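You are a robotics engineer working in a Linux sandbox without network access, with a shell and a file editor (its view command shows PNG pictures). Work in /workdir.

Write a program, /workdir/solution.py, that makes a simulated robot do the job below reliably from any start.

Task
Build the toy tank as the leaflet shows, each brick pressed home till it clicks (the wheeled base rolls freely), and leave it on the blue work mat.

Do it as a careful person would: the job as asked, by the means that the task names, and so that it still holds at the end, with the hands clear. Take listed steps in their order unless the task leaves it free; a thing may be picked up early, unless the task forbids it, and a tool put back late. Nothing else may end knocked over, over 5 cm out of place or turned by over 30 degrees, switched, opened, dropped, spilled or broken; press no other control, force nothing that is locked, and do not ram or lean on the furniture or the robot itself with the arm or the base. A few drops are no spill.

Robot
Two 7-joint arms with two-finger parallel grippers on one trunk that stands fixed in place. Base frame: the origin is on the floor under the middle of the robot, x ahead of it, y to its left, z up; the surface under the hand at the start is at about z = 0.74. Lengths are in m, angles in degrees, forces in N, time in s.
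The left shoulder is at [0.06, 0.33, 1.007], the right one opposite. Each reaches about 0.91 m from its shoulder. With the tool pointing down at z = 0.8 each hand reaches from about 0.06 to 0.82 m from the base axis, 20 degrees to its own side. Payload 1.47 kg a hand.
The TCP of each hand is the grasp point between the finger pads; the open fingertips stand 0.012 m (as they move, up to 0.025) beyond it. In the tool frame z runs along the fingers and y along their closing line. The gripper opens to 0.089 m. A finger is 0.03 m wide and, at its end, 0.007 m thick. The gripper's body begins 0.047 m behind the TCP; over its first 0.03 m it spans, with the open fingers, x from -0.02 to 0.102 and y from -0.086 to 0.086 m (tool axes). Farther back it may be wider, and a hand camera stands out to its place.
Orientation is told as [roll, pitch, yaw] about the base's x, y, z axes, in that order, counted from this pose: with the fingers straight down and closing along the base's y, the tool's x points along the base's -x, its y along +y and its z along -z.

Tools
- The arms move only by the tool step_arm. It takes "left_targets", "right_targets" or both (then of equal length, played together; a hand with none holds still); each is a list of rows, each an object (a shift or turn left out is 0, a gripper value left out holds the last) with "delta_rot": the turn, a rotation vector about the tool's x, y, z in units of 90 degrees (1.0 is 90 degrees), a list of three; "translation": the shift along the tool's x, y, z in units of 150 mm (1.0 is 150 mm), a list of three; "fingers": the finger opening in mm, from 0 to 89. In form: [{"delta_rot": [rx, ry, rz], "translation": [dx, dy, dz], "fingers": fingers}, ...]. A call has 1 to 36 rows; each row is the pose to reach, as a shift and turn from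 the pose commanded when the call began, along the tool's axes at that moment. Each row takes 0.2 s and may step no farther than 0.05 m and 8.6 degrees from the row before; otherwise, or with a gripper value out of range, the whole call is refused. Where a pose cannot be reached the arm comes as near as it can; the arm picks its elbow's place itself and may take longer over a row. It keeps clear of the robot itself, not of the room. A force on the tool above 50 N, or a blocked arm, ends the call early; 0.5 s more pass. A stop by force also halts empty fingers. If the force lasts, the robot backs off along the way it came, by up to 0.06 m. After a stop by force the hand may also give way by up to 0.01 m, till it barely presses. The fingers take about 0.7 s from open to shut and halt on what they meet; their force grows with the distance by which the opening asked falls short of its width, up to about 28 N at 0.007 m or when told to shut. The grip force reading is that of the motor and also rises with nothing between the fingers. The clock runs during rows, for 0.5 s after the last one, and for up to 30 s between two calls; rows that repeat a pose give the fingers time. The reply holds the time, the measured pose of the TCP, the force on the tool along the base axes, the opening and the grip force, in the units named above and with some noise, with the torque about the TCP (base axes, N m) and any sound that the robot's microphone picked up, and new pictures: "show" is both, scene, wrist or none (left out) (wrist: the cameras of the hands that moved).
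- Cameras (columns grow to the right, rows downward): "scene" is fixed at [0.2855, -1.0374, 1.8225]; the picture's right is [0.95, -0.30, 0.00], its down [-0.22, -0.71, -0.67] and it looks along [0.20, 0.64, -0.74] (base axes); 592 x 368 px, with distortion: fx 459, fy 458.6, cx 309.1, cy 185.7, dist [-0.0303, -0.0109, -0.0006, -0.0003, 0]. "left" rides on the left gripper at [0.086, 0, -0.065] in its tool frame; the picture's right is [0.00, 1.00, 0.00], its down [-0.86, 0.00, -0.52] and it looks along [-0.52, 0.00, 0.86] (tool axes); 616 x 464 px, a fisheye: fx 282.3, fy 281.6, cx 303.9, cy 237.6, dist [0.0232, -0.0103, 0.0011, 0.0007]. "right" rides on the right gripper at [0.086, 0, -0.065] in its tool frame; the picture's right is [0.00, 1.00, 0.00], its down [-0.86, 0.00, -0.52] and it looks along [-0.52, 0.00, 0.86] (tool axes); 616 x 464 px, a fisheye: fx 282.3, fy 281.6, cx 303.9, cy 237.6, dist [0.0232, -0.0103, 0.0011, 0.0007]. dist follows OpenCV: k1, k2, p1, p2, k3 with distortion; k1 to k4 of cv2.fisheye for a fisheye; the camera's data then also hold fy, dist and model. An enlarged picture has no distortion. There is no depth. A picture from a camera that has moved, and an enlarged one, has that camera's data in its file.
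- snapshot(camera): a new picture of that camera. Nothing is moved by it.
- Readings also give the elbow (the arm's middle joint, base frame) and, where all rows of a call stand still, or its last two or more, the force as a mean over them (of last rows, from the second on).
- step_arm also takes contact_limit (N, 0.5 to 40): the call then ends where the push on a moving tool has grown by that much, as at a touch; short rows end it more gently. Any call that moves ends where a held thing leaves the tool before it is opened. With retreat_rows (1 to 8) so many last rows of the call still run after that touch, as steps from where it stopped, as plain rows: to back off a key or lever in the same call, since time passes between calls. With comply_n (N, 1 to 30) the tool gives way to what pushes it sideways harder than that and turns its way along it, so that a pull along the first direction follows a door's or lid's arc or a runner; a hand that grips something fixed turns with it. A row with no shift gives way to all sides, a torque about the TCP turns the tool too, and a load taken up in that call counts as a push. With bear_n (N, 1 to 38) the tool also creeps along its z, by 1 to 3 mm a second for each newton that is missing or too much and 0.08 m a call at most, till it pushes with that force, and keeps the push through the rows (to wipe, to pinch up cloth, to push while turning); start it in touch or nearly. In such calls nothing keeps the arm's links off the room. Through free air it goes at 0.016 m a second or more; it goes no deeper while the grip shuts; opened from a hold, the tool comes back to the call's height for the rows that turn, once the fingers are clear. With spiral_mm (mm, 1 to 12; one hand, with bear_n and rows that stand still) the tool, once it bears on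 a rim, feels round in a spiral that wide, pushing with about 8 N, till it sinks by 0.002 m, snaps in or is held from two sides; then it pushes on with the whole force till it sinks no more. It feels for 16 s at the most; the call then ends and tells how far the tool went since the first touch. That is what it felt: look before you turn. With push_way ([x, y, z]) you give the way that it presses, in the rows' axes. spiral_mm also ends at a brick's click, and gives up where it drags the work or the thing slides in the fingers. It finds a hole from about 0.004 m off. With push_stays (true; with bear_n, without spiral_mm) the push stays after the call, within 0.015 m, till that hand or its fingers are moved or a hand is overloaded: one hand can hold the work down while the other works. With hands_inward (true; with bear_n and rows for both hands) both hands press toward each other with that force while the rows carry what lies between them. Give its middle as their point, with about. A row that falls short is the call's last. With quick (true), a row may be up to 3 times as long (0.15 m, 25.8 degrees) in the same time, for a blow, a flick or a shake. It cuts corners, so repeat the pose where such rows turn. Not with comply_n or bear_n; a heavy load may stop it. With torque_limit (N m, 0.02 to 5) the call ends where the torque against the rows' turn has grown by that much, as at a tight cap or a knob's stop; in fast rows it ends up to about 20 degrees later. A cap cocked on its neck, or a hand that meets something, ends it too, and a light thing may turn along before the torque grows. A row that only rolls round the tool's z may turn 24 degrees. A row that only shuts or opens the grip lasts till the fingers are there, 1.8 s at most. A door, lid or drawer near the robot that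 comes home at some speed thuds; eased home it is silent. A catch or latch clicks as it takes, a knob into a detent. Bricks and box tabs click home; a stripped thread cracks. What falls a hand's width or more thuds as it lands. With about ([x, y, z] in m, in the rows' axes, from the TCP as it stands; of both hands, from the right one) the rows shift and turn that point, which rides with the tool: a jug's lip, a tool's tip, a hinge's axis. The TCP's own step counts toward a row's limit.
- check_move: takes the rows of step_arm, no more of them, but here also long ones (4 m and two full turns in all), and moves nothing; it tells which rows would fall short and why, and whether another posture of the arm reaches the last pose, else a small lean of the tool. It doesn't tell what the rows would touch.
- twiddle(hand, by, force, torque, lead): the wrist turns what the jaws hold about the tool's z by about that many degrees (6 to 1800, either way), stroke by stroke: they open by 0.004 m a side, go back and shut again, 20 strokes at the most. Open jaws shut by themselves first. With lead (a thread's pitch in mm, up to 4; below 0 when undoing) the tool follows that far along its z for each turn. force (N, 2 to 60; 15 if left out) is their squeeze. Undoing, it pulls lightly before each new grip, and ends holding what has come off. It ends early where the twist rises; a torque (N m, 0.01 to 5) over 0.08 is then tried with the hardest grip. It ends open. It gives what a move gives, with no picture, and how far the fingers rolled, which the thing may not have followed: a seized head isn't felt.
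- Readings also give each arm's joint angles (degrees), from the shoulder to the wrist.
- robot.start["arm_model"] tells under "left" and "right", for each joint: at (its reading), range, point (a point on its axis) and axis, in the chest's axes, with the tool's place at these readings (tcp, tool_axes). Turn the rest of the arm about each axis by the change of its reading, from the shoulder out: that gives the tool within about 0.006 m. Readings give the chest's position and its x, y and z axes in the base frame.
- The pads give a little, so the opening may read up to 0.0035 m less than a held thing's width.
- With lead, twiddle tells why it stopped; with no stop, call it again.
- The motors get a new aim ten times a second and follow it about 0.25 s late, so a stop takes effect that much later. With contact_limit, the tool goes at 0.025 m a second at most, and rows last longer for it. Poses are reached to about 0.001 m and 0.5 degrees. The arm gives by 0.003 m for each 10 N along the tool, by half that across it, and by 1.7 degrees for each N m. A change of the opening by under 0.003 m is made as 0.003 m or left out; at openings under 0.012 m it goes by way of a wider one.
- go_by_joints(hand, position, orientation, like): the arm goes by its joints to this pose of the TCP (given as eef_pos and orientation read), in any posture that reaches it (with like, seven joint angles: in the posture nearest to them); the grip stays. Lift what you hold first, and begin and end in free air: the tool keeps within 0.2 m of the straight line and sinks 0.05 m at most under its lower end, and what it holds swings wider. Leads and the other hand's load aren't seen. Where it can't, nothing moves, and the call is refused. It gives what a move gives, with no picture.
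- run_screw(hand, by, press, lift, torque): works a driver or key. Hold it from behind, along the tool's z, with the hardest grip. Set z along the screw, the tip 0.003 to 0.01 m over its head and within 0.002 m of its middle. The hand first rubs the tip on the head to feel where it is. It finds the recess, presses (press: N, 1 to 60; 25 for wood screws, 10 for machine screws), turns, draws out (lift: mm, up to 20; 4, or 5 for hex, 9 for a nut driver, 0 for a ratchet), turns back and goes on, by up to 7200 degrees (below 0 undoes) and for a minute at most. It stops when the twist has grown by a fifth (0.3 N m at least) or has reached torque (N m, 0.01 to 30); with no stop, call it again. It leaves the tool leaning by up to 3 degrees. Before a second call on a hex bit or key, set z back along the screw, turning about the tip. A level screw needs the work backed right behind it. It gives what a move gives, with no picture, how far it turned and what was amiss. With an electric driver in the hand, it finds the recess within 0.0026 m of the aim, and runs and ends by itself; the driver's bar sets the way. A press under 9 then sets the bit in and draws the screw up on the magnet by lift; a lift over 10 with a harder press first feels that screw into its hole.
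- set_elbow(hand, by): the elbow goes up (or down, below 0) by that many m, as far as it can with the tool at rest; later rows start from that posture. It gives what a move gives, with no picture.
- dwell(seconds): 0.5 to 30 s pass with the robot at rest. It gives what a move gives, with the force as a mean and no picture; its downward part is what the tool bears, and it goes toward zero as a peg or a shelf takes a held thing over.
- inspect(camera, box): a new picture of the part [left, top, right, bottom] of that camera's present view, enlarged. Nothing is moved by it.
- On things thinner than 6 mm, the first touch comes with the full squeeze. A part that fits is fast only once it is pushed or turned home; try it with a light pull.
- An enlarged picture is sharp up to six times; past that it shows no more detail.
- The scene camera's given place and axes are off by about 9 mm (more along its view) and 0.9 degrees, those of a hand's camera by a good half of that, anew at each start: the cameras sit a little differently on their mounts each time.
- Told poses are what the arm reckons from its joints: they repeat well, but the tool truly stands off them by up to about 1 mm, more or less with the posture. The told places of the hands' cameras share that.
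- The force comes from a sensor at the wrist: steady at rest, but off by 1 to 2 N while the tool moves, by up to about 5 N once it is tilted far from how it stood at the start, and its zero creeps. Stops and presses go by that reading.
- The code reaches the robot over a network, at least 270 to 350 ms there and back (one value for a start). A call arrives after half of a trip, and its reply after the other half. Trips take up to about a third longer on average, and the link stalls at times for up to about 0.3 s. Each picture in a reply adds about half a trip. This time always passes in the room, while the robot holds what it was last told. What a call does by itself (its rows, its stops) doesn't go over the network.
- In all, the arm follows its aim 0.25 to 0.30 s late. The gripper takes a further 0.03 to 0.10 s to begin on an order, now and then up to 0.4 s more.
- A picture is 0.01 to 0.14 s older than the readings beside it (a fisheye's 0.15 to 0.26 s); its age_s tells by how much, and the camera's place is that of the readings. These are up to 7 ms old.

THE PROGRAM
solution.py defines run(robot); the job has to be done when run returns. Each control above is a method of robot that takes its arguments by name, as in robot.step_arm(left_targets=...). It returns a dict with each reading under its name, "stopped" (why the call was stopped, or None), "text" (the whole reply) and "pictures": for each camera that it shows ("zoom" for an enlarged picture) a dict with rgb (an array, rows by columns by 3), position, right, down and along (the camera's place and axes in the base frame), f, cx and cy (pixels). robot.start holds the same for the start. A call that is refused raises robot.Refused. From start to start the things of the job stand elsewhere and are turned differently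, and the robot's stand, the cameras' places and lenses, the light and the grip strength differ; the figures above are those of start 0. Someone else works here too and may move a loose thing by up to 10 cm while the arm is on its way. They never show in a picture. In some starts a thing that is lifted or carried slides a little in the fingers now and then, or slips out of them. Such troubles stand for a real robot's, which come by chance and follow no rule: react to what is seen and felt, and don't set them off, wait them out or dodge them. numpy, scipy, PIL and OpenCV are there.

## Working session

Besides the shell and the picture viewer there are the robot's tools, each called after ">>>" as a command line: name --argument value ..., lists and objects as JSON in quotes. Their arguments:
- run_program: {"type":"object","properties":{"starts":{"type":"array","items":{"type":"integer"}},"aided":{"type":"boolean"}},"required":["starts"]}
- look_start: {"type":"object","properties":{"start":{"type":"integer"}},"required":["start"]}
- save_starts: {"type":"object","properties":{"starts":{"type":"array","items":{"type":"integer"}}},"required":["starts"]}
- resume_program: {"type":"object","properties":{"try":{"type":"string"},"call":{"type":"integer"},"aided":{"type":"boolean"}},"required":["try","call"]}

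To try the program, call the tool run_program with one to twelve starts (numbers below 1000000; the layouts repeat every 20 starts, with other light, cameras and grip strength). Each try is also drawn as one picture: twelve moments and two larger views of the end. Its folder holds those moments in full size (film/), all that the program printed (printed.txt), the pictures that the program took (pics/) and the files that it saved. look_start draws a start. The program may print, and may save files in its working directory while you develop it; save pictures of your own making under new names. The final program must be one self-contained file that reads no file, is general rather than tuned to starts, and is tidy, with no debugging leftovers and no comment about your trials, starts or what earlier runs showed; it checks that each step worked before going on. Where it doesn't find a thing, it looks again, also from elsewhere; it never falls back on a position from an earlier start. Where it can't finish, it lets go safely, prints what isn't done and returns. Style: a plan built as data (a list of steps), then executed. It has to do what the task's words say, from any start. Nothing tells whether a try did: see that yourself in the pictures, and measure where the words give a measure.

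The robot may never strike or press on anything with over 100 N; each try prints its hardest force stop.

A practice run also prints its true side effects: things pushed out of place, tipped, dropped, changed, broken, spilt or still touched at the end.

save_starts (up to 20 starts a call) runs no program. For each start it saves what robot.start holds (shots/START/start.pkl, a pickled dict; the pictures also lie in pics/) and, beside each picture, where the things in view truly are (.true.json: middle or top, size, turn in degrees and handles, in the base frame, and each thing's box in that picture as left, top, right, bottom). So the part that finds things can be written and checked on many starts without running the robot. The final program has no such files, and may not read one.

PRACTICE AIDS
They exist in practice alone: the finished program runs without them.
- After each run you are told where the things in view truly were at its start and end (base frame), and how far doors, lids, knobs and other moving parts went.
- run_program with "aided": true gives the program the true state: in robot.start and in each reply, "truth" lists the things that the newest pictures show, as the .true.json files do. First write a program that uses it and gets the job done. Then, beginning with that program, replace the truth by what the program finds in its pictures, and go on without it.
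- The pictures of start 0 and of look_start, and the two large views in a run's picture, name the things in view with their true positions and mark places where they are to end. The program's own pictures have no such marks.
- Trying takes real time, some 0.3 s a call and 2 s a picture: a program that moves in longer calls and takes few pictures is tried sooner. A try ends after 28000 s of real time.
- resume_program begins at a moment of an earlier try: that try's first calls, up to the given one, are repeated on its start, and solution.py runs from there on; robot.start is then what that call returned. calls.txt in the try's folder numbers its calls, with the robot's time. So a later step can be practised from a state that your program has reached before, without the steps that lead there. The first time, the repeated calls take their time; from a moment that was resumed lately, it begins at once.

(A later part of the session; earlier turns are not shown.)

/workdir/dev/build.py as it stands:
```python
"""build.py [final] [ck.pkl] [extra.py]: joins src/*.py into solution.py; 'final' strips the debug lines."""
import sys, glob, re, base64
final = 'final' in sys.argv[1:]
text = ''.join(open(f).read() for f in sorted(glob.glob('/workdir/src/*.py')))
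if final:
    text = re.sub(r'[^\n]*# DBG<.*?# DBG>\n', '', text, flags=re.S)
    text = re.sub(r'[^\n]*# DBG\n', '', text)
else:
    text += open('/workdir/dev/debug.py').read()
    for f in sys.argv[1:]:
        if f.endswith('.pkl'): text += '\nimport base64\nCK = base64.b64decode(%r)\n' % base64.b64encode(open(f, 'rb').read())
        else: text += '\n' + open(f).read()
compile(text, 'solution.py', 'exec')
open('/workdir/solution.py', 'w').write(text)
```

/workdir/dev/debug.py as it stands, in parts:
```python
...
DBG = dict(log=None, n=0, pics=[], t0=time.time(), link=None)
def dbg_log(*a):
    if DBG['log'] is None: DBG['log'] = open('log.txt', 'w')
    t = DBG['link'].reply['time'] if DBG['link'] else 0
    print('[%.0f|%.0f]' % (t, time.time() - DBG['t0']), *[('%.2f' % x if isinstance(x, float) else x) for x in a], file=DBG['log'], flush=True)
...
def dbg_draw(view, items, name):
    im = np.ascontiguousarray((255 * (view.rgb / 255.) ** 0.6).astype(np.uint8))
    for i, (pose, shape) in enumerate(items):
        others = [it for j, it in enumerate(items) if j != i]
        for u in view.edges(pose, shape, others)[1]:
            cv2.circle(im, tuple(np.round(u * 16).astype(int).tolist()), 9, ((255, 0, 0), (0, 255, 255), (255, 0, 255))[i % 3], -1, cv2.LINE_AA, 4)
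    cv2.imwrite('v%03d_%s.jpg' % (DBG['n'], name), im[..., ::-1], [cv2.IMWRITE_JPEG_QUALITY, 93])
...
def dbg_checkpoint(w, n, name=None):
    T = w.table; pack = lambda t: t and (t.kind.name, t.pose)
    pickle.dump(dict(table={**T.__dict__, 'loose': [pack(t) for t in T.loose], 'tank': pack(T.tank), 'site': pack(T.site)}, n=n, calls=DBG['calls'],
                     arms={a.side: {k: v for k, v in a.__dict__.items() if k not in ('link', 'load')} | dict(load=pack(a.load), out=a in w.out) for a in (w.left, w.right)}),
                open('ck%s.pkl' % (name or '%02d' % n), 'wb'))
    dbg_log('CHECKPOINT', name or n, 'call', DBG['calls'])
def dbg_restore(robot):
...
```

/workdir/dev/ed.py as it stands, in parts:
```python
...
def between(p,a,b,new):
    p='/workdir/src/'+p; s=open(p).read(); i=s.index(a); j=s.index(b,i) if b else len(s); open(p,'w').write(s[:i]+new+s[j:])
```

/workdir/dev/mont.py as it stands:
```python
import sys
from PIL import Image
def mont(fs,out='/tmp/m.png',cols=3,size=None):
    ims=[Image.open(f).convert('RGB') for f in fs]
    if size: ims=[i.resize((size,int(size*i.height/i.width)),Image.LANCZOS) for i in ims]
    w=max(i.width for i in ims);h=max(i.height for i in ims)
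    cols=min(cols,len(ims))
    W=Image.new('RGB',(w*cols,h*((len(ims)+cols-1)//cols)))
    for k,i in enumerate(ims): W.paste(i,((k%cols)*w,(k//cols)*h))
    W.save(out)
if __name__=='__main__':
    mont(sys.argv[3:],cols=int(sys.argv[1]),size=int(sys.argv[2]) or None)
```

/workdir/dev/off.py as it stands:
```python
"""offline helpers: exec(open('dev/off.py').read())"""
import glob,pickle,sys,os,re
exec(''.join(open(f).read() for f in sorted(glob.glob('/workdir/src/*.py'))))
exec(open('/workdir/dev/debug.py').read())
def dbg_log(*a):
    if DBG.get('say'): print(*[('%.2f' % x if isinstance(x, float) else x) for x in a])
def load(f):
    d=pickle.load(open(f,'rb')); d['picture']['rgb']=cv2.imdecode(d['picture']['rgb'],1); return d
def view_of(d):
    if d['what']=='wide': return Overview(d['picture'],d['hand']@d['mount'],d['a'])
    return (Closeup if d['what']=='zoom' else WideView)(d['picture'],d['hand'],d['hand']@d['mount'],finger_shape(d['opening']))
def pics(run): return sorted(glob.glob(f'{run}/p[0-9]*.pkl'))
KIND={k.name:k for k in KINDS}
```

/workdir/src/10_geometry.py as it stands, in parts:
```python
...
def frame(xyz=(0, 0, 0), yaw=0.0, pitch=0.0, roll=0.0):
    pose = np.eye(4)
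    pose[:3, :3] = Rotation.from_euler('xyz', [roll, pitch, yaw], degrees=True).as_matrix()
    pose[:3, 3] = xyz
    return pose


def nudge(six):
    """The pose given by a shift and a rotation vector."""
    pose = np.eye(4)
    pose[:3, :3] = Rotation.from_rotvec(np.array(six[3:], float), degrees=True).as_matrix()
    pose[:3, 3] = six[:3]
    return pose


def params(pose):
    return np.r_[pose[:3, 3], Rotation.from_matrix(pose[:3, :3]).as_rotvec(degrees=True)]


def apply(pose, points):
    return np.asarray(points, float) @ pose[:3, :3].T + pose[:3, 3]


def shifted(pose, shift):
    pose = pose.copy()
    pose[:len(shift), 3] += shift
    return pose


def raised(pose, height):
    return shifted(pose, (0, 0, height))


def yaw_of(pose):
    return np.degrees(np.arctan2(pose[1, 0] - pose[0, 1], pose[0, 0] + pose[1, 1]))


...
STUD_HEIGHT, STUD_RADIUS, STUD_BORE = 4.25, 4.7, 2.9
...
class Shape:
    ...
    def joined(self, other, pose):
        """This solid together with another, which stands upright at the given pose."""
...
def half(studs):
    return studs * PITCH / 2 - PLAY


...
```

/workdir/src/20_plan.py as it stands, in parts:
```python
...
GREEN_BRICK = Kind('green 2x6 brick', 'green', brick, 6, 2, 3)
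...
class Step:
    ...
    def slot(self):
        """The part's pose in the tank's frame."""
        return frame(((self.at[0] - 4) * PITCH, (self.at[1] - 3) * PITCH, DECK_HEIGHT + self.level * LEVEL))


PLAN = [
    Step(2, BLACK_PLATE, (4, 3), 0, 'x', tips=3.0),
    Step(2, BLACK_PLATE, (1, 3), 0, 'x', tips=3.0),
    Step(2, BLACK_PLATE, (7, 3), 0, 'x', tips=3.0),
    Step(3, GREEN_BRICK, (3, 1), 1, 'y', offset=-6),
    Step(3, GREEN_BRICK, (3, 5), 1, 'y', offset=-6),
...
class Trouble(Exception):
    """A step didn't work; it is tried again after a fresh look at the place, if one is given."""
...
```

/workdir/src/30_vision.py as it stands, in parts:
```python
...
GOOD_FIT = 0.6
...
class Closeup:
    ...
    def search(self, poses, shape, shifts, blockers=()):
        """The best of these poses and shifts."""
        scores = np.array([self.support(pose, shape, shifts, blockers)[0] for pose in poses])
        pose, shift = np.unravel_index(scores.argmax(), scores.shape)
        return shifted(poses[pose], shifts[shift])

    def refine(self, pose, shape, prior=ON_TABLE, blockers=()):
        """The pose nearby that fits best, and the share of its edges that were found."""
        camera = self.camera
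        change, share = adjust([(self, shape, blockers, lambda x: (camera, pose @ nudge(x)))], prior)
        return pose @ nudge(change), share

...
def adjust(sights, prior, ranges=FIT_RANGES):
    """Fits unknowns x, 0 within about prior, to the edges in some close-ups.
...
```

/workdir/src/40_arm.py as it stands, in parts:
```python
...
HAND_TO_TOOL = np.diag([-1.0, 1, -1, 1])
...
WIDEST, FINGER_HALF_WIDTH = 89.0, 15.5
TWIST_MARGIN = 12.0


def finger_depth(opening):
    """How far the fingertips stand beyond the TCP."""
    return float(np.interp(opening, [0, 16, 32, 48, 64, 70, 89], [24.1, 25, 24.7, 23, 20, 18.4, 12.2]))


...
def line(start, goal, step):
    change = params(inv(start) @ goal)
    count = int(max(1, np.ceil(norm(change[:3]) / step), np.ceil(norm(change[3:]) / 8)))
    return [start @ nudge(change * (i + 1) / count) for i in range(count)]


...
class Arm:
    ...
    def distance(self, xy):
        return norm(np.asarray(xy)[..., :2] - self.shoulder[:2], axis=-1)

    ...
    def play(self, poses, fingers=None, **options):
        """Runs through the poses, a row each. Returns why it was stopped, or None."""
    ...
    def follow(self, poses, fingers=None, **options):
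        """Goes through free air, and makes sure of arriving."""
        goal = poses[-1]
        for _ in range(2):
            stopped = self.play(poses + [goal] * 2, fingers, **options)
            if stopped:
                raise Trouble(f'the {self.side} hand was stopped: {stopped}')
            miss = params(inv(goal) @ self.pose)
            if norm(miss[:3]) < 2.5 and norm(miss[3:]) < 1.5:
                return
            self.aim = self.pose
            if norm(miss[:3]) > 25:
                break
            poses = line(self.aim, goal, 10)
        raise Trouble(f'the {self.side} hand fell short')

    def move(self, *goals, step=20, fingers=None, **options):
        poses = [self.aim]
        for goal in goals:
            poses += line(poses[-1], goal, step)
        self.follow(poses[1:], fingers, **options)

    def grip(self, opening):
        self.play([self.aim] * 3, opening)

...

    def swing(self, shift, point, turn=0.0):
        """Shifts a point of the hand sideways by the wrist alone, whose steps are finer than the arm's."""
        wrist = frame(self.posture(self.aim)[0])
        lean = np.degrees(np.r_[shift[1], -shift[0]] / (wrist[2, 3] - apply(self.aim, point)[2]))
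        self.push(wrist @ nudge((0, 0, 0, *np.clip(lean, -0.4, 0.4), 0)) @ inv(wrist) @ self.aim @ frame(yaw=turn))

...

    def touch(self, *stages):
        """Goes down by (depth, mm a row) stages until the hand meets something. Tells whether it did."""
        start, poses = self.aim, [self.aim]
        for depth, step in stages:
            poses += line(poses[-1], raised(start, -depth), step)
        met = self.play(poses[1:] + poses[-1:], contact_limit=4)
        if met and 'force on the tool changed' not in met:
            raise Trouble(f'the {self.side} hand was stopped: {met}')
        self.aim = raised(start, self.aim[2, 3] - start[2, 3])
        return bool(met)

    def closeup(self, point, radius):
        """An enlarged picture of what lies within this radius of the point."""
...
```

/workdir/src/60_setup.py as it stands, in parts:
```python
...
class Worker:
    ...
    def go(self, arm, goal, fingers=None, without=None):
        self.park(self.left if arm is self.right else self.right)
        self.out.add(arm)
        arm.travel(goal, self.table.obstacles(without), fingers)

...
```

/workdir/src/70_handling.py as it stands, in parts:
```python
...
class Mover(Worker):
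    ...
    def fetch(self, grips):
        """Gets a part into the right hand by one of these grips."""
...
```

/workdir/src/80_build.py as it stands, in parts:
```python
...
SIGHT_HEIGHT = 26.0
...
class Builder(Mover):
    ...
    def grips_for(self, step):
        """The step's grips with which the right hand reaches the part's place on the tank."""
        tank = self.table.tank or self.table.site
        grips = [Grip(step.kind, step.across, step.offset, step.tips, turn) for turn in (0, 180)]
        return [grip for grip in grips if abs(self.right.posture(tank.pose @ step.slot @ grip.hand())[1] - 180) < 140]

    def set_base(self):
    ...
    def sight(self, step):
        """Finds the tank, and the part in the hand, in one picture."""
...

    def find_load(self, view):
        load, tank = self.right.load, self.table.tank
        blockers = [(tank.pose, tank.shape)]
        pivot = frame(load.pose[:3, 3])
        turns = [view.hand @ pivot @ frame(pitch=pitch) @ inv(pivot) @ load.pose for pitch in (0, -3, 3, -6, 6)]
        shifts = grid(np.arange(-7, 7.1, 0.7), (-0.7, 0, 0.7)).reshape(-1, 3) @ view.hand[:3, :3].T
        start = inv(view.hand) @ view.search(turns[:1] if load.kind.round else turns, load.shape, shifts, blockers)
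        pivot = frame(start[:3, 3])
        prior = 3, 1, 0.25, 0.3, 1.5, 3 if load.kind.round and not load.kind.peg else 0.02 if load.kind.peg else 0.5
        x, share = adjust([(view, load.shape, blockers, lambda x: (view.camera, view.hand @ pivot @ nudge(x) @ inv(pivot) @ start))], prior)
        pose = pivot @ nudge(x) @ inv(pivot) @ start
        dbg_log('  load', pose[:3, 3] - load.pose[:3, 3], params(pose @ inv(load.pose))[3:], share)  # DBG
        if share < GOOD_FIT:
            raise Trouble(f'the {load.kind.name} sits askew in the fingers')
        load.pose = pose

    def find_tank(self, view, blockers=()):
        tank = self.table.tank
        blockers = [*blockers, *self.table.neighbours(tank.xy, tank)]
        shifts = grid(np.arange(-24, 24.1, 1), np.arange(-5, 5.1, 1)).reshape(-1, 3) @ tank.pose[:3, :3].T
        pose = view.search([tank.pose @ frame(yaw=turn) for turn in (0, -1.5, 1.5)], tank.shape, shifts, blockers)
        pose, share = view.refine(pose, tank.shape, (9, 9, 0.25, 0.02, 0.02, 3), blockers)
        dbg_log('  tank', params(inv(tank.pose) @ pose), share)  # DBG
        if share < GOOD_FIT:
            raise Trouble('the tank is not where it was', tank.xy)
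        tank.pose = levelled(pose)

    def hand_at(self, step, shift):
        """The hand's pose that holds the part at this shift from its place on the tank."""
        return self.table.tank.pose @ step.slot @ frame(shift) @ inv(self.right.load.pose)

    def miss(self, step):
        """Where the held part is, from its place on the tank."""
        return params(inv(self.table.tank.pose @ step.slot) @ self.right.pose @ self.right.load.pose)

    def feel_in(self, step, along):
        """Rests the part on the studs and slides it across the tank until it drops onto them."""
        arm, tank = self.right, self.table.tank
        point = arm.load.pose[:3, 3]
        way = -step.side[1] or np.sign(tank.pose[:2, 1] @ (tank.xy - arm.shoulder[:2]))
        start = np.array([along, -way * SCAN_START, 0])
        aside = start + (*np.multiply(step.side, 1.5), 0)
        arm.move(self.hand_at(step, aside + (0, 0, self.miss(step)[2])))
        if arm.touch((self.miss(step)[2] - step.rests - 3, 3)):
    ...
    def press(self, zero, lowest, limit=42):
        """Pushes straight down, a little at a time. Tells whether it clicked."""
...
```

```bash
cd /workdir && cat runs/024_start11/log.txt | cut -c1-250
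```

```text
[203|3]   load [-0.73 -0.05 -0.02] [-0.04  0.74  0.1 ] 0.81
[203|3]   tank [-0.42 -0.51 -0.18 -0.   -0.   -0.13] 0.88
[205|5]   settle [ 0.58 -0.01 -0.61] -0.04
[206|6]   settle [0.61 0.08 0.29] -0.04
[208|6]   settle [-0.17 -0.41  0.39] -0.04
[209|7]   settle [ 0.17  1.05 -0.41] -0.04
[210|8]   settle [-0.42 -0.54  0.39] -0.04
[211|9]   settle [ 0.48  0.02 -0.51] -0.04
[213|10]   settle [-0.26 -0.7   0.29] -0.04
[214|11]   settle [ 0.21  0.83 -0.51] -0.04
[217|13] bear 4 None [-0.09  0.59  3.21  0.34 -0.16  0.14] [-0.05 -0.51  4.6 ] 0 [-0.08, 0.08, 0.02]
[219|15] bear 10 None [-0.04  0.56  3.11  0.34 -0.06  0.14] [-0.09 -2.69  9.8 ] 0 [-0.11, 0.16, 0.02]
[221|17] bear 20 None [ 0.25  0.62  2.22  0.64 -0.06  0.04] [-0.15 -2.88 18.2 ] 0 [-0.1, 0.15, 0.03]
[223|19] bear 32 None [0.07 0.7  0.92 0.94 0.04 0.04] [ 0.1  -1.39 28.5 ] 0 [-0.09, 0.25, 0.06]
[224|21] after [0.07 0.7  0.92 0.94 0.04 0.04] [ 0.17 -1.51 28.8 ] 0
[227|23] open [ 0.1  0.2 -0.5] [0.1 0.  0.2]
[229|24] up [ -5.9  -1.9 -13.6] [0.  0.1 0.2]
[229|25]   tank [ 0.39  0.51 -0.06  0.   -0.   -0.08] 0.88
[229|25]   check [-0.28 -0.95  0.18 -0.43  0.56  0.01] 0.76
[229|25] fetch black 2x6 plate [ 535.04 -410.12] 180 47.60 7.78
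[233|27]   close look black 2x6 plate [ 0.02 -1.24 -0.26  0.09  0.01 -0.11] 0.86
[233|27]       colour [0.391, 0.34, 0.0]
[238|30]   reply right stopped in row 9 (right hand): the force on the tool changed by as much as was asked; the commanded pose now lies on the row's line, as far along as the tool got
[238|30]   table touch True -0.10 [-0.1  0.2  0.4]
[242|31]   gripped 31.50 31.60 27.90 [ 0.44  0.73 -0.08  0.2  -0.2  -0.04]
[246|36]   load [ 0.24 -0.   -0.01] [-0.02  0.16 -0.23] 0.78
[246|36]   tank [ 0.16  0.06  0.05 -0.   -0.    0.1 ] 0.62
[248|38]   settle [ 0.51  0.51 -0.88] 0.12
[249|39]   settle [-0.4  -0.05  0.12] 0.12
[251|40]   settle [-0.37  0.04  0.12] 0.12
[252|41]   settle [ 0.85 -0.43  0.12] 0.12
[253|42]   settle [-0.09 -0.28 -0.48] -0.38
[254|43]   settle [-0.21 -0.16 -0.48] 0.12
[256|44] bear 4 None [-0.21  0.13  3.58 -0.04  0.32 -0.22] [ 0.2  -0.37  2.9 ] 0 [-0.06, 0.02, 0.0]
[258|47] bear 10 None [ 0.06  0.14  3.38 -0.04  0.42 -0.23] [ 0.34 -0.94  7.  ] 0 [-0.03, 0.15, -0.03]
[260|49] bear 20 None [-0.46  0.29  2.58 -0.04  0.52 -0.23] [ 0.05 -5.66 17.8 ] 0 [-0.06, 0.25, -0.06]
[262|51] bear 32 None [-0.39  0.76  1.08 -0.04  0.02 -0.32] [  0.15 -12.17  30.7 ] 0 [-0.4, 0.28, -0.01]
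[264|53] after [-0.12  0.84  1.08  0.06 -0.08 -0.42] [ -0.09 -12.62  30.9 ] 0
[267|56] open [-0.3 -0.2  0. ] [0.1 0.2 0.1]
[269|57] up [ -1.2  -0.7 -11.5] [0.2 0.2 0. ]
[269|58]   tank [-0.12  0.06 -0.01 -0.   -0.   -0.71] 0.55
```

```bash
cd /workdir && ls runs/024_start11 && python dev/mont.py 3 520 runs/024_start11/v*_check.jpg runs/024_start11/v*_sight.jpg
```

```text
calls.txt
film
film.png
log.txt
p001.pkl
p002.pkl
p003.pkl
p004.pkl
p005.pkl
pics
printed.txt
solution.py
v001_sight.jpg
v002_check.jpg
v003_pick.jpg
v004_sight.jpg
```

View /tmp/m.png

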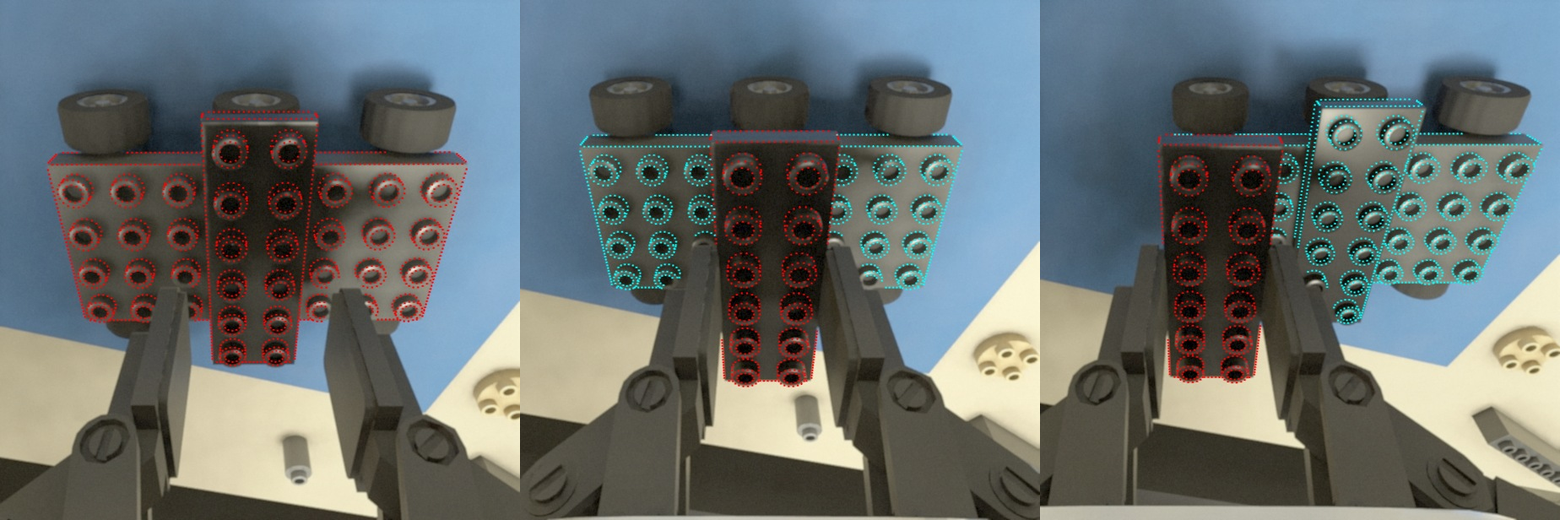

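```bash
cd /workdir
python - <<'EOF'
import sys; sys.path.insert(0,'dev'); from ed import *
sub('40_arm.py', """            if norm(miss[:3]) < 2.5 and norm(miss[3:]) < 1.5:
                return
""", """            if norm(miss[:3]) < 2.5 and norm(miss[3:]) < 1.5:
                self.aim = goal @ nudge(miss / 2)
                return
""")
between('40_arm.py', "    def swing(self", "    def touch(self", '''    def grope(self, goal):
        """Goes to the goal unless something is in the way. Tells whether it got there."""
        met = self.play(line(self.aim, goal, 3) + [goal] * 2, contact_limit=4)
        if met and 'force on the tool changed' not in met:
            raise Trouble(f'the {self.side} hand was stopped: {met}')
        if not met:
            self.aim = goal @ nudge(params(inv(goal) @ self.pose) / 2)
        return not met

    def bear(self, force, sway=None):
        """Presses along the fingers, and either gives way to the sides or sways to and fro."""
        if sway is None:
            stopped = self.play([self.aim] * 5, bear_n=force, comply_n=3)
        else:
            shares = np.sin(np.linspace(0, 2 * np.pi, 19))
            stopped = self.play([shifted(self.aim, share * sway) for share in shares], bear_n=force)
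        if stopped:
            raise Trouble(f'the {self.side} hand was stopped: {stopped}')

    def ease(self):
        """Ends a press."""
        self.bear(2)
        self.aim = self.pose

''')
between('80_build.py', "    def feel_in(self", None, '''    def line_up(self, step, along):
        """Lowers the part to just over its studs, and tells whether the way was free."""
        arm = self.right
        aside = np.array([along, 0, 0]) + (*np.multiply(step.side, 1.5), 0)
        for height in (19, 14, step.rests + 2.5):
            if not arm.grope(self.hand_at(step, aside + (0, 0, height))):
                dbg_log('  early touch', self.miss(step))  # DBG
                return False
            dbg_log('    lower', self.miss(step), arm.force)  # DBG
        arm.grope(self.hand_at(step, (along, 0, step.rests + 1.5)))
        dbg_log('    lined', self.miss(step), arm.force)  # DBG
        return True

    def seat(self, step):
        """Presses the held part onto its studs, and tells whether it went onto them."""
        arm, clicks = self.right, self.right.clicks
        axes = self.table.tank.pose[:3, :3]
        for force, sway in ((4, None), (8, None), (12, None), (16, None), (20, None), (7, axes[:, 1]), (20, None)):
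            arm.bear(force, sway)
            dbg_log('    bear', force, sway is not None, self.miss(step), arm.force @ axes, arm.clicks - clicks)  # DBG
            if arm.clicks > clicks or self.miss(step)[2] < 2.6:
                return True
        arm.ease()
        return False

    def push_home(self, step):
        """Presses on the part's studs with the shut fingers."""
        arm, tank, kind = self.right, self.table.tank, step.kind
        top = tank.pose @ step.slot @ frame((0, 0, kind.height + STUD_HEIGHT + finger_depth(0)))
        x = -8 if kind.period == 360 else -np.clip(step.slot[0, 3] / 12, -3, 3) * (kind.half[0] > 10)
        y = step.offset if kind.peg else 0
        hand = frame(apply(top, (x, y, 0)), yaw_of(arm.aim))
        arm.move(raised(hand, 12), fingers=0)
        arm.grip(0)
        arm.move(raised(hand, 6))
        clicks = arm.clicks
        for force in (4, 12, 20, 26, 32, 38):
            arm.bear(force)
            dbg_log('    push', force, params(inv(hand) @ arm.pose), arm.force @ tank.pose[:3, :3], arm.clicks - clicks)  # DBG
            if kind.peg and arm.clicks > clicks: break
        arm.ease()
        dbg_log('    eased', params(inv(hand) @ arm.pose), arm.force @ tank.pose[:3, :3])  # DBG
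        arm.move(raised(hand, 30))
        return arm.clicks > clicks

    def add(self, step, held=False):
        """Fetches a part and presses it home."""
        arm, table = self.right, self.table
        dbg_log('STEP', PLAN.index(step), step.kind.name)  # DBG
        above = (*np.multiply(step.side, 3), SIGHT_HEIGHT)
        if not held:
            self.fetch(self.grips_for(step))
            self.go(arm, self.hand_at(step, above))
            dbg_checkpoint(self, PLAN.index(step), 'h%02d' % PLAN.index(step))  # DBG
        clicks = arm.clicks
        for along in (0, 0, 0.35, -0.35, 0, 0.7, -0.7):
            self.sight(step)
            if self.line_up(step, along) and self.seat(step):
                break
            arm.move(raised(arm.aim, 4), self.hand_at(step, above))
        else:
            raise Trouble(f'the {step.kind.name} did not find its studs')
        for force in (8, 12, 16, 20, 25, 30, 35):
            if step.kind.peg and arm.clicks > clicks: break
            if force > arm.force[2] + 2:
                arm.bear(force)
                dbg_log('    press', force, self.miss(step), arm.force @ table.tank.pose[:3, :3], arm.clicks - clicks)  # DBG
        arm.ease()
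        dbg_log('  eased', self.miss(step), arm.force)  # DBG
        arm.load = None
        arm.grip(arm.opening + 9)
        arm.move(raised(arm.aim, 32))
        view = arm.closeup((table.tank.pose @ step.slot)[:3, 3], 80)
        self.find_tank(view, [(table.tank.pose @ step.slot, step.kind.shape)])
        pose, share = view.refine(table.tank.pose @ step.slot, step.kind.shape, prior=(0.02, 0.02, 3, 1, 1, 0.02), blockers=[(table.tank.pose, table.tank.shape)])
        dbg_log('  check', params(inv(table.tank.pose @ step.slot) @ pose), share)  # DBG
        table.tank.shape = table.tank.shape.joined(step.kind.shape, step.slot)
        dbg_draw(view, [(table.tank.pose, table.tank.shape)], 'check')  # DBG
        if arm.clicks == clicks and not self.push_home(step):
            dbg_log('NO CLICK')  # DBG
''')
sub('80_build.py', """        if share < GOOD_FIT:
            raise Trouble('the tank is not where it was', tank.xy)""", """        if share < 0.45:
            raise Trouble('the tank is not where it was', tank.xy)""")
EOF
cat > dev/t_go.py <<'EOF'
def run(robot):
    w, n = dbg_restore(robot)
    try:
        if n < 0: w.set_base(); n = 0
        for i in range(n, len(PLAN)):
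            held = w.right.load is not None
            if not held: dbg_checkpoint(w, i)
            w.add(PLAN[i], held)
    except Trouble as t:
        print('TROUBLE', t); dbg_log('TROUBLE', t)
EOF
python dev/build.py runs/021_start11/ckh00.pkl dev/t_go.py
```

```text
(no output)
```

>>> resume_program --try "021_start11" --call 121

```text
start 11: the program ran to its end; ended at 402 s after 112 calls; force stops 0; side effects: show tank is still touched; picture: runs/025_start11/film.png
truly, at the start (base frame, m): blue work mat top [0.5, -0.2, 0.742], turned -90.0 degrees; dark grey wheeled base middle [0.564, -0.53, 0.758], turned -167.0 degrees; black two-by-six building plate middle [0.545, 0.016, 0.745], turned 56.0 degrees; black two-by-six building plate middle [0.368, -0.116, 0.747], turned 6.0 degrees; black two-by-six building plate middle [0.534, -0.409, 0.745], turned 137.0 degrees; green two-by-six brick middle [0.6, 0.202, 0.752], turned 79.0 degrees; green two-by-six brick middle [0.509, 0.191, 0.752], turned -149.0 degrees; yellow round brick middle [0.449, -0.052, 0.752], turned -163.0 degrees; yellow round brick middle [0.306, -0.648, 0.752], turned 117.0 degrees; green two-by-four sloped brick middle [0.449, 0.072, 0.752], turned 108.0 degrees; beige two-by-four building plate middle [0.37, -0.588, 0.745], turned 42.0 degrees; grey round brick middle [0.33, -0.275, 0.752], turned 164.0 degrees; light green two-by-four sloped brick middle [0.526, -0.672, 0.752], turned 45.0 degrees; light green two-by-four brick middle [0.454, 0.32, 0.752], turned 143.0 degrees; brown round brick middle [0.443, -0.675, 0.752], turned -173.0 degrees; dark grey one-by-eight brick middle [0.321, -0.446, 0.752], turned 68.0 degrees
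truly, at the end (base frame, m): blue work mat top [0.5, -0.2, 0.742], turned -90.0 degrees; dark grey wheeled base middle [0.465, -0.199, 0.76], turned -72.0 degrees; black two-by-six building plate middle [0.479, -0.245, 0.779], turned 18.0 degrees; black two-by-six building plate middle [0.465, -0.199, 0.779], turned 18.0 degrees; black two-by-six building plate middle [0.45, -0.153, 0.779], turned -162.0 degrees; green two-by-six brick middle [0.6, 0.202, 0.752], turned 79.0 degrees; green two-by-six brick middle [0.429, -0.192, 0.811], turned -73.0 degrees; yellow round brick middle [0.449, -0.052, 0.752], turned -163.0 degrees; yellow round brick middle [0.306, -0.648, 0.752], turned 117.0 degrees; green two-by-four sloped brick middle [0.449, 0.072, 0.752], turned 108.0 degrees; beige two-by-four building plate middle [0.37, -0.588, 0.745], turned 42.0 degrees; grey round brick middle [0.33, -0.275, 0.752], turned 164.0 degrees; light green two-by-four brick middle [0.454, 0.32, 0.752], turned 143.0 degrees; brown round brick middle [0.443, -0.675, 0.752], turned -173.0 degrees; dark grey one-by-eight brick middle [0.321, -0.446, 0.752], turned 68.0 degrees; light green one-by-three brick middle [0.36, -0.007, 0.752], turned 18.0 degrees
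TROUBLE the green 2x6 brick sits askew in the fingers
```

```bash
cd /workdir && grep -v "colour\|stopped in row\|lower\|CHECKP" runs/025_start11/log.txt | cut -c1-160 | head -230
```

```text
[203|2] STEP 0 black 2x6 plate
[203|3]   load [-0.73 -0.05 -0.02] [-0.04  0.74  0.1 ] 0.81
[203|3]   tank [-0.42 -0.51 -0.18 -0.   -0.   -0.13] 0.88
[210|8]     lined [-0.23  0.25  5.71 -0.36  0.14  0.03] [ 0.   0.  -0.3]
[212|10]     bear 4 False [-0.26 -0.16  2.91 -0.36  0.14  0.13] [-0.   -1.04  3.  ] 0
[214|12]     bear 8 False [ 0.41 -0.31  2.81 -0.26  0.14  0.13] [-0.11 -1.74  7.6 ] 0
[216|14]     bear 12 False [-0.12 -0.31  2.61 -0.16  0.14  0.14] [-0.04 -3.54 12.3 ] 0
[218|16]     bear 16 False [-0.27  0.08  2.51 -0.06  0.24  0.13] [-0.24 -0.45 12.9 ] 0
[220|18]     press 16 [0.01 0.09 2.51 0.14 0.24 0.13] [-0.16 -2.57 15.6 ] 0
[222|20]     press 20 [0.23 0.18 2.11 0.24 0.24 0.13] [-0.24 -1.81 19.3 ] 0
[223|23]     press 25 [0.37 0.05 1.21 0.44 0.04 0.14] [-0.19 -2.35 24.3 ] 0
[225|25]     press 30 [0.24 0.04 1.11 0.54 0.04 0.04] [-0.25 -1.18 28.1 ] 0
[227|28]     press 35 [0.37 0.15 1.12 0.64 0.04 0.04] [-0.04 -3.23 35.3 ] 0
[229|30]   eased [-0.1  -5.05  1.12  0.84  0.03 -0.06] [2.8 0.9 2.1]
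[232|34]   tank [-3.51 -4.61 -0.09  0.   -0.   -0.16] 0.87
[232|34]   check [-0.   -0.    1.48 -0.05 -0.24  0.  ] 0.80
[239|38]     push 4 [ 0.31 -0.29  1.46 -0.1  -0.    0.  ] [-0.03 -2.18  6.3 ] 0
[241|40]     push 12 [ 0.36 -0.1   1.36 -0.1   0.1   0.  ] [-0.13 -2.15 10.3 ] 0
[243|42]   reply right heard: click
[243|42]     push 20 [ 0.54  0.47  0.26 -0.2   0.3  -0.1 ] [-0.16 -3.29 19.  ] 1
[245|43]     push 26 [ 0.48  0.28  0.06 -0.2   0.4  -0.2 ] [-0.13 -2.15 24.9 ] 1
[247|45]     push 32 [ 0.52  0.06  0.06 -0.5   0.3  -0.2 ] [-0.01  0.32 27.2 ] 1
[248|46]     push 38 [ 0.36 -0.1  -0.24 -0.5   0.5  -0.2 ] [-0.22 -0.04 36.3 ] 1
[250|48]     eased [ 7.11 -0.26 -0.04 -0.4  -0.4  -0.2 ] [-0.12  2.02  2.7 ]
[252|49] STEP 1 black 2x6 plate
[252|49] fetch black 2x6 plate [ 535.04 -410.12] 180 47.60 7.78
[255|51]   close look black 2x6 plate [-0.06 -1.16 -0.24  0.08  0.01 -0.11] 0.86
[260|53]   table touch True -0.30 [0.1 0.2 0.6]
[263|55]   gripped 31.50 31.60 27.90 [ 0.08 -0.18 -0.28  0.3  -0.1   0.06]
[268|61]   load [ 0.03 -0.02  0.  ] [-0.02 -0.2   0.03] 0.81
[268|61]   tank [ 0.64  0.03  0.08 -0.   -0.    0.01] 0.88
[276|67]     lined [-0.11  0.11  6.49  0.3   0.02 -0.29] [ 0.1  0.4 -0.1]
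[277|69]     bear 4 False [-0.19 -0.2   3.19 -0.2  -0.08  0.21] [-0.33 -0.74  3.  ] 0
[279|72]     bear 8 False [-0.58 -0.08  2.99 -0.2  -0.08  0.21] [-0.23 -3.17  8.2 ] 0
[281|74]     bear 12 False [-0.84 -0.07  2.89 -0.1   0.02  0.21] [ 0.03 -2.31  9.7 ] 0
[283|76]     bear 16 False [-0.31  0.02  2.69 -0.    0.02  0.21] [-0.32 -1.05 13.2 ] 0
[285|79]     bear 20 False [-1.02  0.01  2.49  0.2   0.12  0.21] [-0.26 -0.86 17.2 ] 0
[287|81]     press 20 [-0.8   0.09  2.39  0.3   0.12  0.21] [-0.36 -1.88 18.9 ] 0
[289|83]     press 25 [-0.91  0.28  1.39  0.3  -0.18  0.11] [-0.03 -2.18 24.  ] 0
[290|85]     press 30 [-1.27  0.3   1.29  0.3  -0.28  0.11] [-0.38 -3.33 31.1 ] 0
[292|88]     press 35 [-1.04  0.33  1.3   0.5  -0.38  0.11] [-0.22 -1.08 32.  ] 0
[294|90]   eased [-0.05 -5.14  1.8   0.7  -0.07  0.91] [1.3 0.7 2.9]
[297|93]   tank [-1.54 -4.03  0.01 -0.   -0.    1.16] 0.84
[297|93]   check [-0.   -0.    1.42  0.71 -0.49  0.  ] 0.81
[304|97]     push 4 [ 0.32 -0.29  1.27 -0.3   0.   -0.15] [-0.38 -4.4   9.  ] 0
[306|98]     push 12 [ 0.35 -0.2   0.67 -0.3   0.3  -0.25] [-0.25 -0.76  9.2 ] 0
[308|100]     push 20 [ 0.29 -0.07  0.27 -0.3   0.4  -0.25] [-0.34 -1.05 17.7 ] 0
[310|101]     push 26 [ 0.22  0.05  0.17 -0.1   0.2  -0.25] [-0.18 -1.2  23.9 ] 0
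[312|103]     push 32 [ 0.23 -0.58  0.17 -0.1   0.3  -0.25] [-0.2  -2.25 31.  ] 0
[314|104]   reply right heard: click
[314|104]     push 38 [ 0.17 -0.77 -0.33 -0.1   0.5  -0.35] [-0.11 -1.65 37.  ] 1
[316|106]     eased [ 6.78 -0.45 -0.03  0.3  -0.4   0.25] [-0.14  1.52  2.3 ]
[317|107] STEP 2 black 2x6 plate
[317|107] fetch black 2x6 plate [545.92  18.58] 180 47.60 7.86
[320|109]   close look black 2x6 plate [ 0.72 -2.91 -0.37  0.09 -0.04 -0.25] 0.86
[325|111]   table touch True -0.24 [0.1 0.2 0.5]
[329|112]   gripped 31.50 31.60 27.80 [ 0.41  1.11 -0.33 -0.1   0.1  -0.28]
[333|117]   load [ 0.28 -0.02 -0.1 ] [-0.01 -0.09 -0.26] 0.81
[333|117]   tank [ 0.24 -0.12 -0.2   0.   -0.   -0.09] 0.85
[340|122]     lined [ 0.04 -0.19  6.05 -0.29  0.11  0.05] [ 0.2  0.3 -0.2]
[342|123]     bear 4 False [-0.57 -0.06  3.65 -0.19  0.11  0.06] [-0.22 -0.03  2.5 ] 0
[344|125]     bear 8 False [ 0.06  0.27  3.55 -0.19  0.11  0.06] [-0.16  0.16  4.8 ] 0
[346|127]     bear 12 False [ 0.18  0.32  3.25  0.11 -0.19  0.05] [-0.05 -1.46 10.2 ] 0
[348|129]     bear 16 False [ 0.22  0.32  3.15  0.11 -0.29  0.05] [-0.05 -1.46 14.5 ] 0
[350|131]     bear 20 False [-0.14  0.38  1.65  0.31  0.02  0.06] [ 0.02 -2.53 21.2 ] 0
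[352|133]     press 25 [-0.48  0.44  1.55  0.31  0.32  0.06] [-0.38 -3.13 25.2 ] 0
[354|135]     press 30 [-0.02  0.43  1.45  0.41  0.42  0.06] [-0.39 -2.19 28.6 ] 0
[356|138]     press 35 [0.12 0.38 0.95 0.51 0.72 0.06] [-0.21 -0.98 34.  ] 0
[357|140]   eased [-0.49 -4.21  1.15  0.31  0.51 -0.44] [1.3 0.5 4. ]
[361|144]   tank [-0.67 -3.83 -0.09  0.   -0.   -0.55] 0.83
[361|144]   check [-0.   -0.    1.18  0.14  0.16  0.  ] 0.83
[368|148]     push 4 [ 0.84  0.    1.46  0.    0.1  -0.25] [-0.21 -2.03  5.9 ] 0
[370|150]     push 12 [ 0.78 -0.19  0.36  0.    0.3  -0.35] [-0.09 -1.65  9.9 ] 0
[372|152]     push 20 [ 0.81  0.22  0.26 -0.1   0.5  -0.35] [-0.24 -2.12 18.2 ] 0
[374|155]     push 26 [ 0.62  0.28  0.26 -0.1   0.3  -0.25] [-0.49 -0.89 24.  ] 0
[376|157]   reply right heard: click
[376|157]     push 32 [ 0.74  0.66 -0.14 -0.2   0.4  -0.25] [-0.3  -2.31 30.3 ] 1
[377|158]     push 38 [ 0.77  0.44 -0.24 -0.7   0.5  -0.15] [-0.28 -1.9  36.7 ] 1
[379|159]     eased [ 7.87 -0.03  0.36 -0.4  -0.4  -0.25] [-0.19  1.74  2.2 ]
[381|160] STEP 3 green 2x6 brick
[381|160] fetch green 2x6 brick [508.86 193.37] 0 47.60 7.58
[386|164]   close look green 2x6 brick [ 1.96  2.18 -0.15 -0.01 -0.12 -0.27] 0.86
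[392|167]   table touch True -0.10 [-0.1  0.3  0.7]
[396|169]   gripped 31.50 31.60 27.90 [-0.32  0.53 -0.38 -0.2   0.2  -0.05]
[401|174]   load [ 4.59 -0.63 -0.03] [-0.01  6.65  0.03] 0.37
[401|174] TROUBLE the green 2x6 brick sits askew in the fingers
```

```bash
cd /workdir && cat > dev/raw.py <<'EOF'
"""raw.py COLS SIZE pkl... -> /tmp/m.png of raw pictures"""
import sys,pickle,cv2,numpy as np
cols,size=int(sys.argv[1]),int(sys.argv[2]); ims=[]
for f in sys.argv[3:]:
    im=cv2.imdecode(pickle.load(open(f,'rb'))['picture']['rgb'],1)[...,::-1] if f.endswith('pkl') else cv2.imread(f)
    if f.endswith('pkl'): im=(255*(im/255.)**0.7).astype(np.uint8)
    s=size/max(im.shape[:2]); im=cv2.resize(im,None,fx=s,fy=s,interpolation=cv2.INTER_AREA); c=np.zeros((size,size,3),np.uint8); c[:im.shape[0],:im.shape[1]]=im[:size,:size]
    cv2.putText(c,'/'.join(f.split('/')[-2:]),(4,14),0,0.45,(0,0,255),1); ims.append(c)
while len(ims)%cols: ims.append(np.zeros_like(ims[0]))
cv2.imwrite('/tmp/m.png',np.vstack([np.hstack(ims[i:i+cols]) for i in range(0,len(ims),cols)]))
EOF
ls runs/025_start11/p*.pkl | tail -2; python dev/raw.py 2 600 $(ls runs/025_start11/p*.pkl | tail -2)
```

```text
runs/025_start11/p009.pkl
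runs/025_start11/p010.pkl
```

View /tmp/m.png

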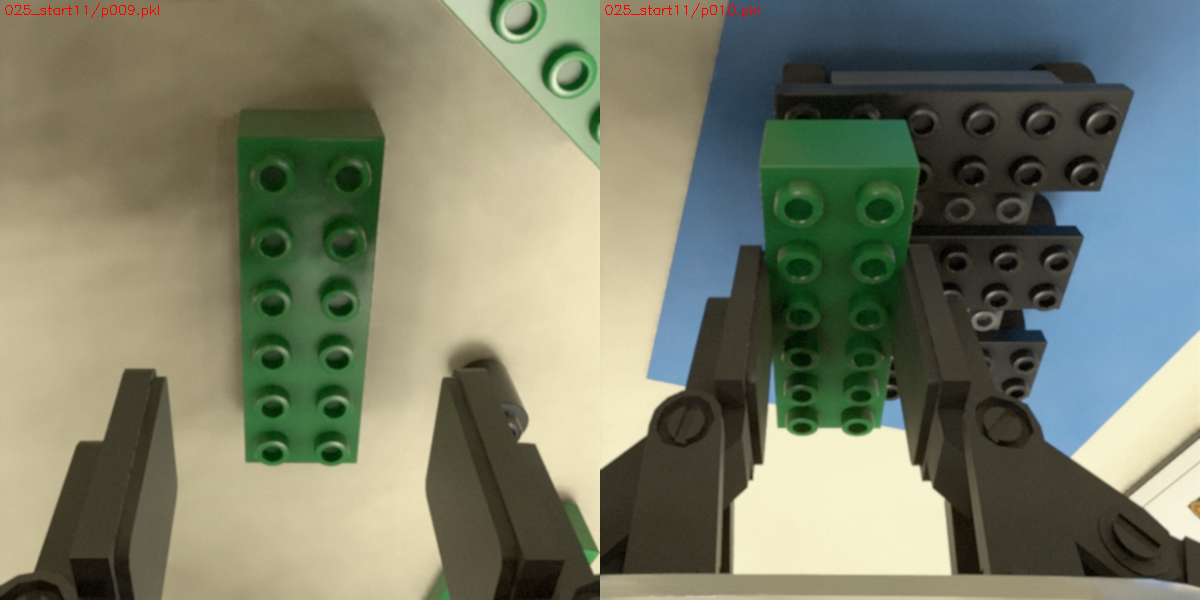

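```bash
cd /workdir && cat > /tmp/a.py <<'EOF'
exec(open('/workdir/dev/off.py').read())
import time
d=load('runs/025_start11/p010.pkl'); v=view_of(d)
st=pickle.load(open('runs/025_start11/ckh03.pkl','rb')); lp=st['arms']['right']['load'][1]
print(lp, d['opening'])
t0=time.time()
sh=np.stack(np.meshgrid(np.arange(-10,10.1,1),[0],np.arange(-12,3,1)),-1).reshape(-1,3)@v.hand[:3,:3].T
pv=frame(lp[:3,3])
p=v.search([v.hand@pv@frame(pitch=a)@inv(pv)@lp for a in range(-12,13,2)],GREEN_BRICK.shape,sh)
p,share=v.refine(p,GREEN_BRICK.shape,(3,1,3,1,3,1))
q=inv(v.hand)@p
print(q[:3,3]-lp[:3,3], params(q@inv(lp))[3:], share, time.time()-t0)
EOF
python /tmp/a.py; grep -n "" runs/025_start11/calls.txt | tail -8
```

```text
[[  1.     0.     0.     6.32]
 [  0.     1.     0.     0.  ]
 [  0.     0.     1.   -30.33]
 [  0.     0.     0.     1.  ]] 31.5
[-1.27  0.13 -6.  ] [0.08 3.5  0.04] 0.8544989798905958 0.13956046104431152
226:226 386.3 s inspect
227:227 388.4 s step_arm
228:228 392.3 s step_arm
229:229 393.7 s step_arm
230:230 395.6 s step_arm
231:231 397.3 s step_arm
232:232 401.2 s step_arm
233:233 401.5 s inspect
```

```bash
cd /workdir
python - <<'EOF'
import sys; sys.path.insert(0,'dev'); from ed import *
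between('40_arm.py', "    def bear(self", "    def touch(self", '''    def bear(self, force, sway=None):
        """Presses straight down, and either gives way to the sides or sways to and fro."""
        press = {'bear_n': force, 'push_way': (-(self.aim @ HAND_TO_TOOL)[2, :3]).tolist()}
        if sway is None:
            stopped = self.play([self.aim] * 5, comply_n=3, **press)
        else:
            stopped = self.play([shifted(self.aim, share * sway) for share in np.sin(np.linspace(0, 2 * np.pi, 19))], **press)
        if stopped:
            raise Trouble(f'the {self.side} hand was stopped: {stopped}')

    def ease(self):
        """Ends a press, in which the hand was sent some way past where it stands."""
        pose = self.pose
        inward = (self.shoulder - pose[:3, 3])[:2] / self.distance(pose[:2, 3])
        self.aim = shifted(pose, self.force[2] * np.r_[GIVE_ACROSS * inward, -GIVE_ALONG])
        self.play(line(self.aim, pose, 4) + [pose])
        self.aim = self.pose

''')
sub('40_arm.py', "TWIST_MARGIN = 12.0\n", "TWIST_MARGIN = 12.0\nGIVE_ALONG, GIVE_ACROSS = 0.42, 0.17     # mm for each N that the hand presses down with\n")
between('80_build.py', "    def find_load(self", "    def find_tank(self", '''    def find_load(self, view):
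        """Finds the part in the fingers: where it was gripped or, if it has slid, lower down and leaning."""
        load, tank = self.right.load, self.table.tank
        blockers = [(tank.pose, tank.shape)]
        twist = 0.02 if load.kind.peg else 3 if load.kind.round else 0.5
        fits = []
        for slide, lean, prior in ((0, 0, (3, 1, 0.25, 0.3, 1.5, twist)), (12, 12, (3, 1, 3, 0.3, 3, twist))):
            turns = [view.hand @ about(load.pose, (0, 0, 0, 0, pitch, 0)) for pitch in range(-lean, lean + 1, 2)]
            shifts = np.array(list(product(np.arange(-3 - slide, 3.1 + slide, 0.75), [0], range(-slide, slide // 3 + 1))))
            start = inv(view.hand) @ view.search(turns, load.shape, shifts @ view.hand[:3, :3].T, blockers)
            x, share = adjust([(view, load.shape, blockers, lambda x: (view.camera, view.hand @ about(start, x)))], prior)
            fits.append((share, about(start, x)))
            dbg_log('  load', fits[-1][1][:3, 3] - load.pose[:3, 3], params(fits[-1][1] @ inv(load.pose))[3:], share)  # DBG
        share, pose = fits[int(fits[1][0] > fits[0][0] + 0.06)]
        if share < 0.5:
            raise Trouble(f'the {load.kind.name} sits askew in the fingers')
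        load.pose = pose

''')
sub('10_geometry.py', "def params(pose):", '''def about(pose, six):
    """The pose shifted along, and turned round its own origin about, the outer frame's axes."""
    pivot = frame(pose[:3, 3])
    return pivot @ nudge(six) @ inv(pivot) @ pose


def params(pose):''')
EOF
python dev/build.py runs/025_start11/ckh03.pkl dev/t_go.py; grep CHECKP runs/025_start11/log.txt | tail -1
```

```text
[401|173] CHECKPOINT h03 call 232
```

>>> resume_program --try "025_start11" --call 232

```text
start 11: the program ran to its end; ended at 529 s after 63 calls; force stops 0; side effects: none; picture: runs/026_start11/film.png
truly, at the start (base frame, m): blue work mat top [0.5, -0.2, 0.742], turned -90.0 degrees; dark grey wheeled base middle [0.564, -0.53, 0.758], turned -167.0 degrees; black two-by-six building plate middle [0.545, 0.016, 0.745], turned 56.0 degrees; black two-by-six building plate middle [0.368, -0.116, 0.747], turned 6.0 degrees; black two-by-six building plate middle [0.534, -0.409, 0.745], turned 137.0 degrees; green two-by-six brick middle [0.6, 0.202, 0.752], turned 79.0 degrees; green two-by-six brick middle [0.509, 0.191, 0.752], turned -149.0 degrees; yellow round brick middle [0.449, -0.052, 0.752], turned -163.0 degrees; yellow round brick middle [0.306, -0.648, 0.752], turned 117.0 degrees; green two-by-four sloped brick middle [0.449, 0.072, 0.752], turned 108.0 degrees; beige two-by-four building plate middle [0.37, -0.588, 0.745], turned 42.0 degrees; grey round brick middle [0.33, -0.275, 0.752], turned 164.0 degrees; light green two-by-four sloped brick middle [0.526, -0.672, 0.752], turned 45.0 degrees; light green two-by-four brick middle [0.454, 0.32, 0.752], turned 143.0 degrees; brown round brick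 middle [0.443, -0.675, 0.752], turned -173.0 degrees; dark grey one-by-eight brick middle [0.321, -0.446, 0.752], turned 68.0 degrees
truly, at the end (base frame, m): dark grey wheeled base middle [0.464, -0.198, 0.76], turned -73.0 degrees; black two-by-six building plate middle [0.479, -0.244, 0.779], turned 17.0 degrees; black two-by-six building plate middle [0.464, -0.198, 0.779], turned 17.0 degrees; black two-by-six building plate middle [0.45, -0.152, 0.779], turned -163.0 degrees; green two-by-six brick middle [0.49, -0.173, 0.792], turned 107.0 degrees; green two-by-six brick middle [0.429, -0.192, 0.792], turned -73.0 degrees; yellow round brick middle [0.449, -0.052, 0.752], turned -163.0 degrees; yellow round brick middle [0.306, -0.648, 0.752], turned 117.0 degrees; green two-by-four sloped brick middle [0.425, 0.126, 0.752], turned 98.0 degrees; beige two-by-four building plate middle [0.37, -0.588, 0.745], turned 42.0 degrees; grey round brick middle [0.33, -0.275, 0.752], turned 164.0 degrees; light green two-by-four brick middle [0.454, 0.32, 0.752], turned 143.0 degrees; dark grey one-by-eight brick middle [0.321, -0.446, 0.752], turned 68.0 degrees; light green one-by-three brick middle [0.36, -0.007, 0.752], turned 18.0 degrees; black round brick middle [0.508, 0.128, 0.752], turned -179.0 degrees; green two-by-three building plate middle [0.394, -0.51, 0.745], turned -98.0 degrees
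TROUBLE the green slope is not where it was
```

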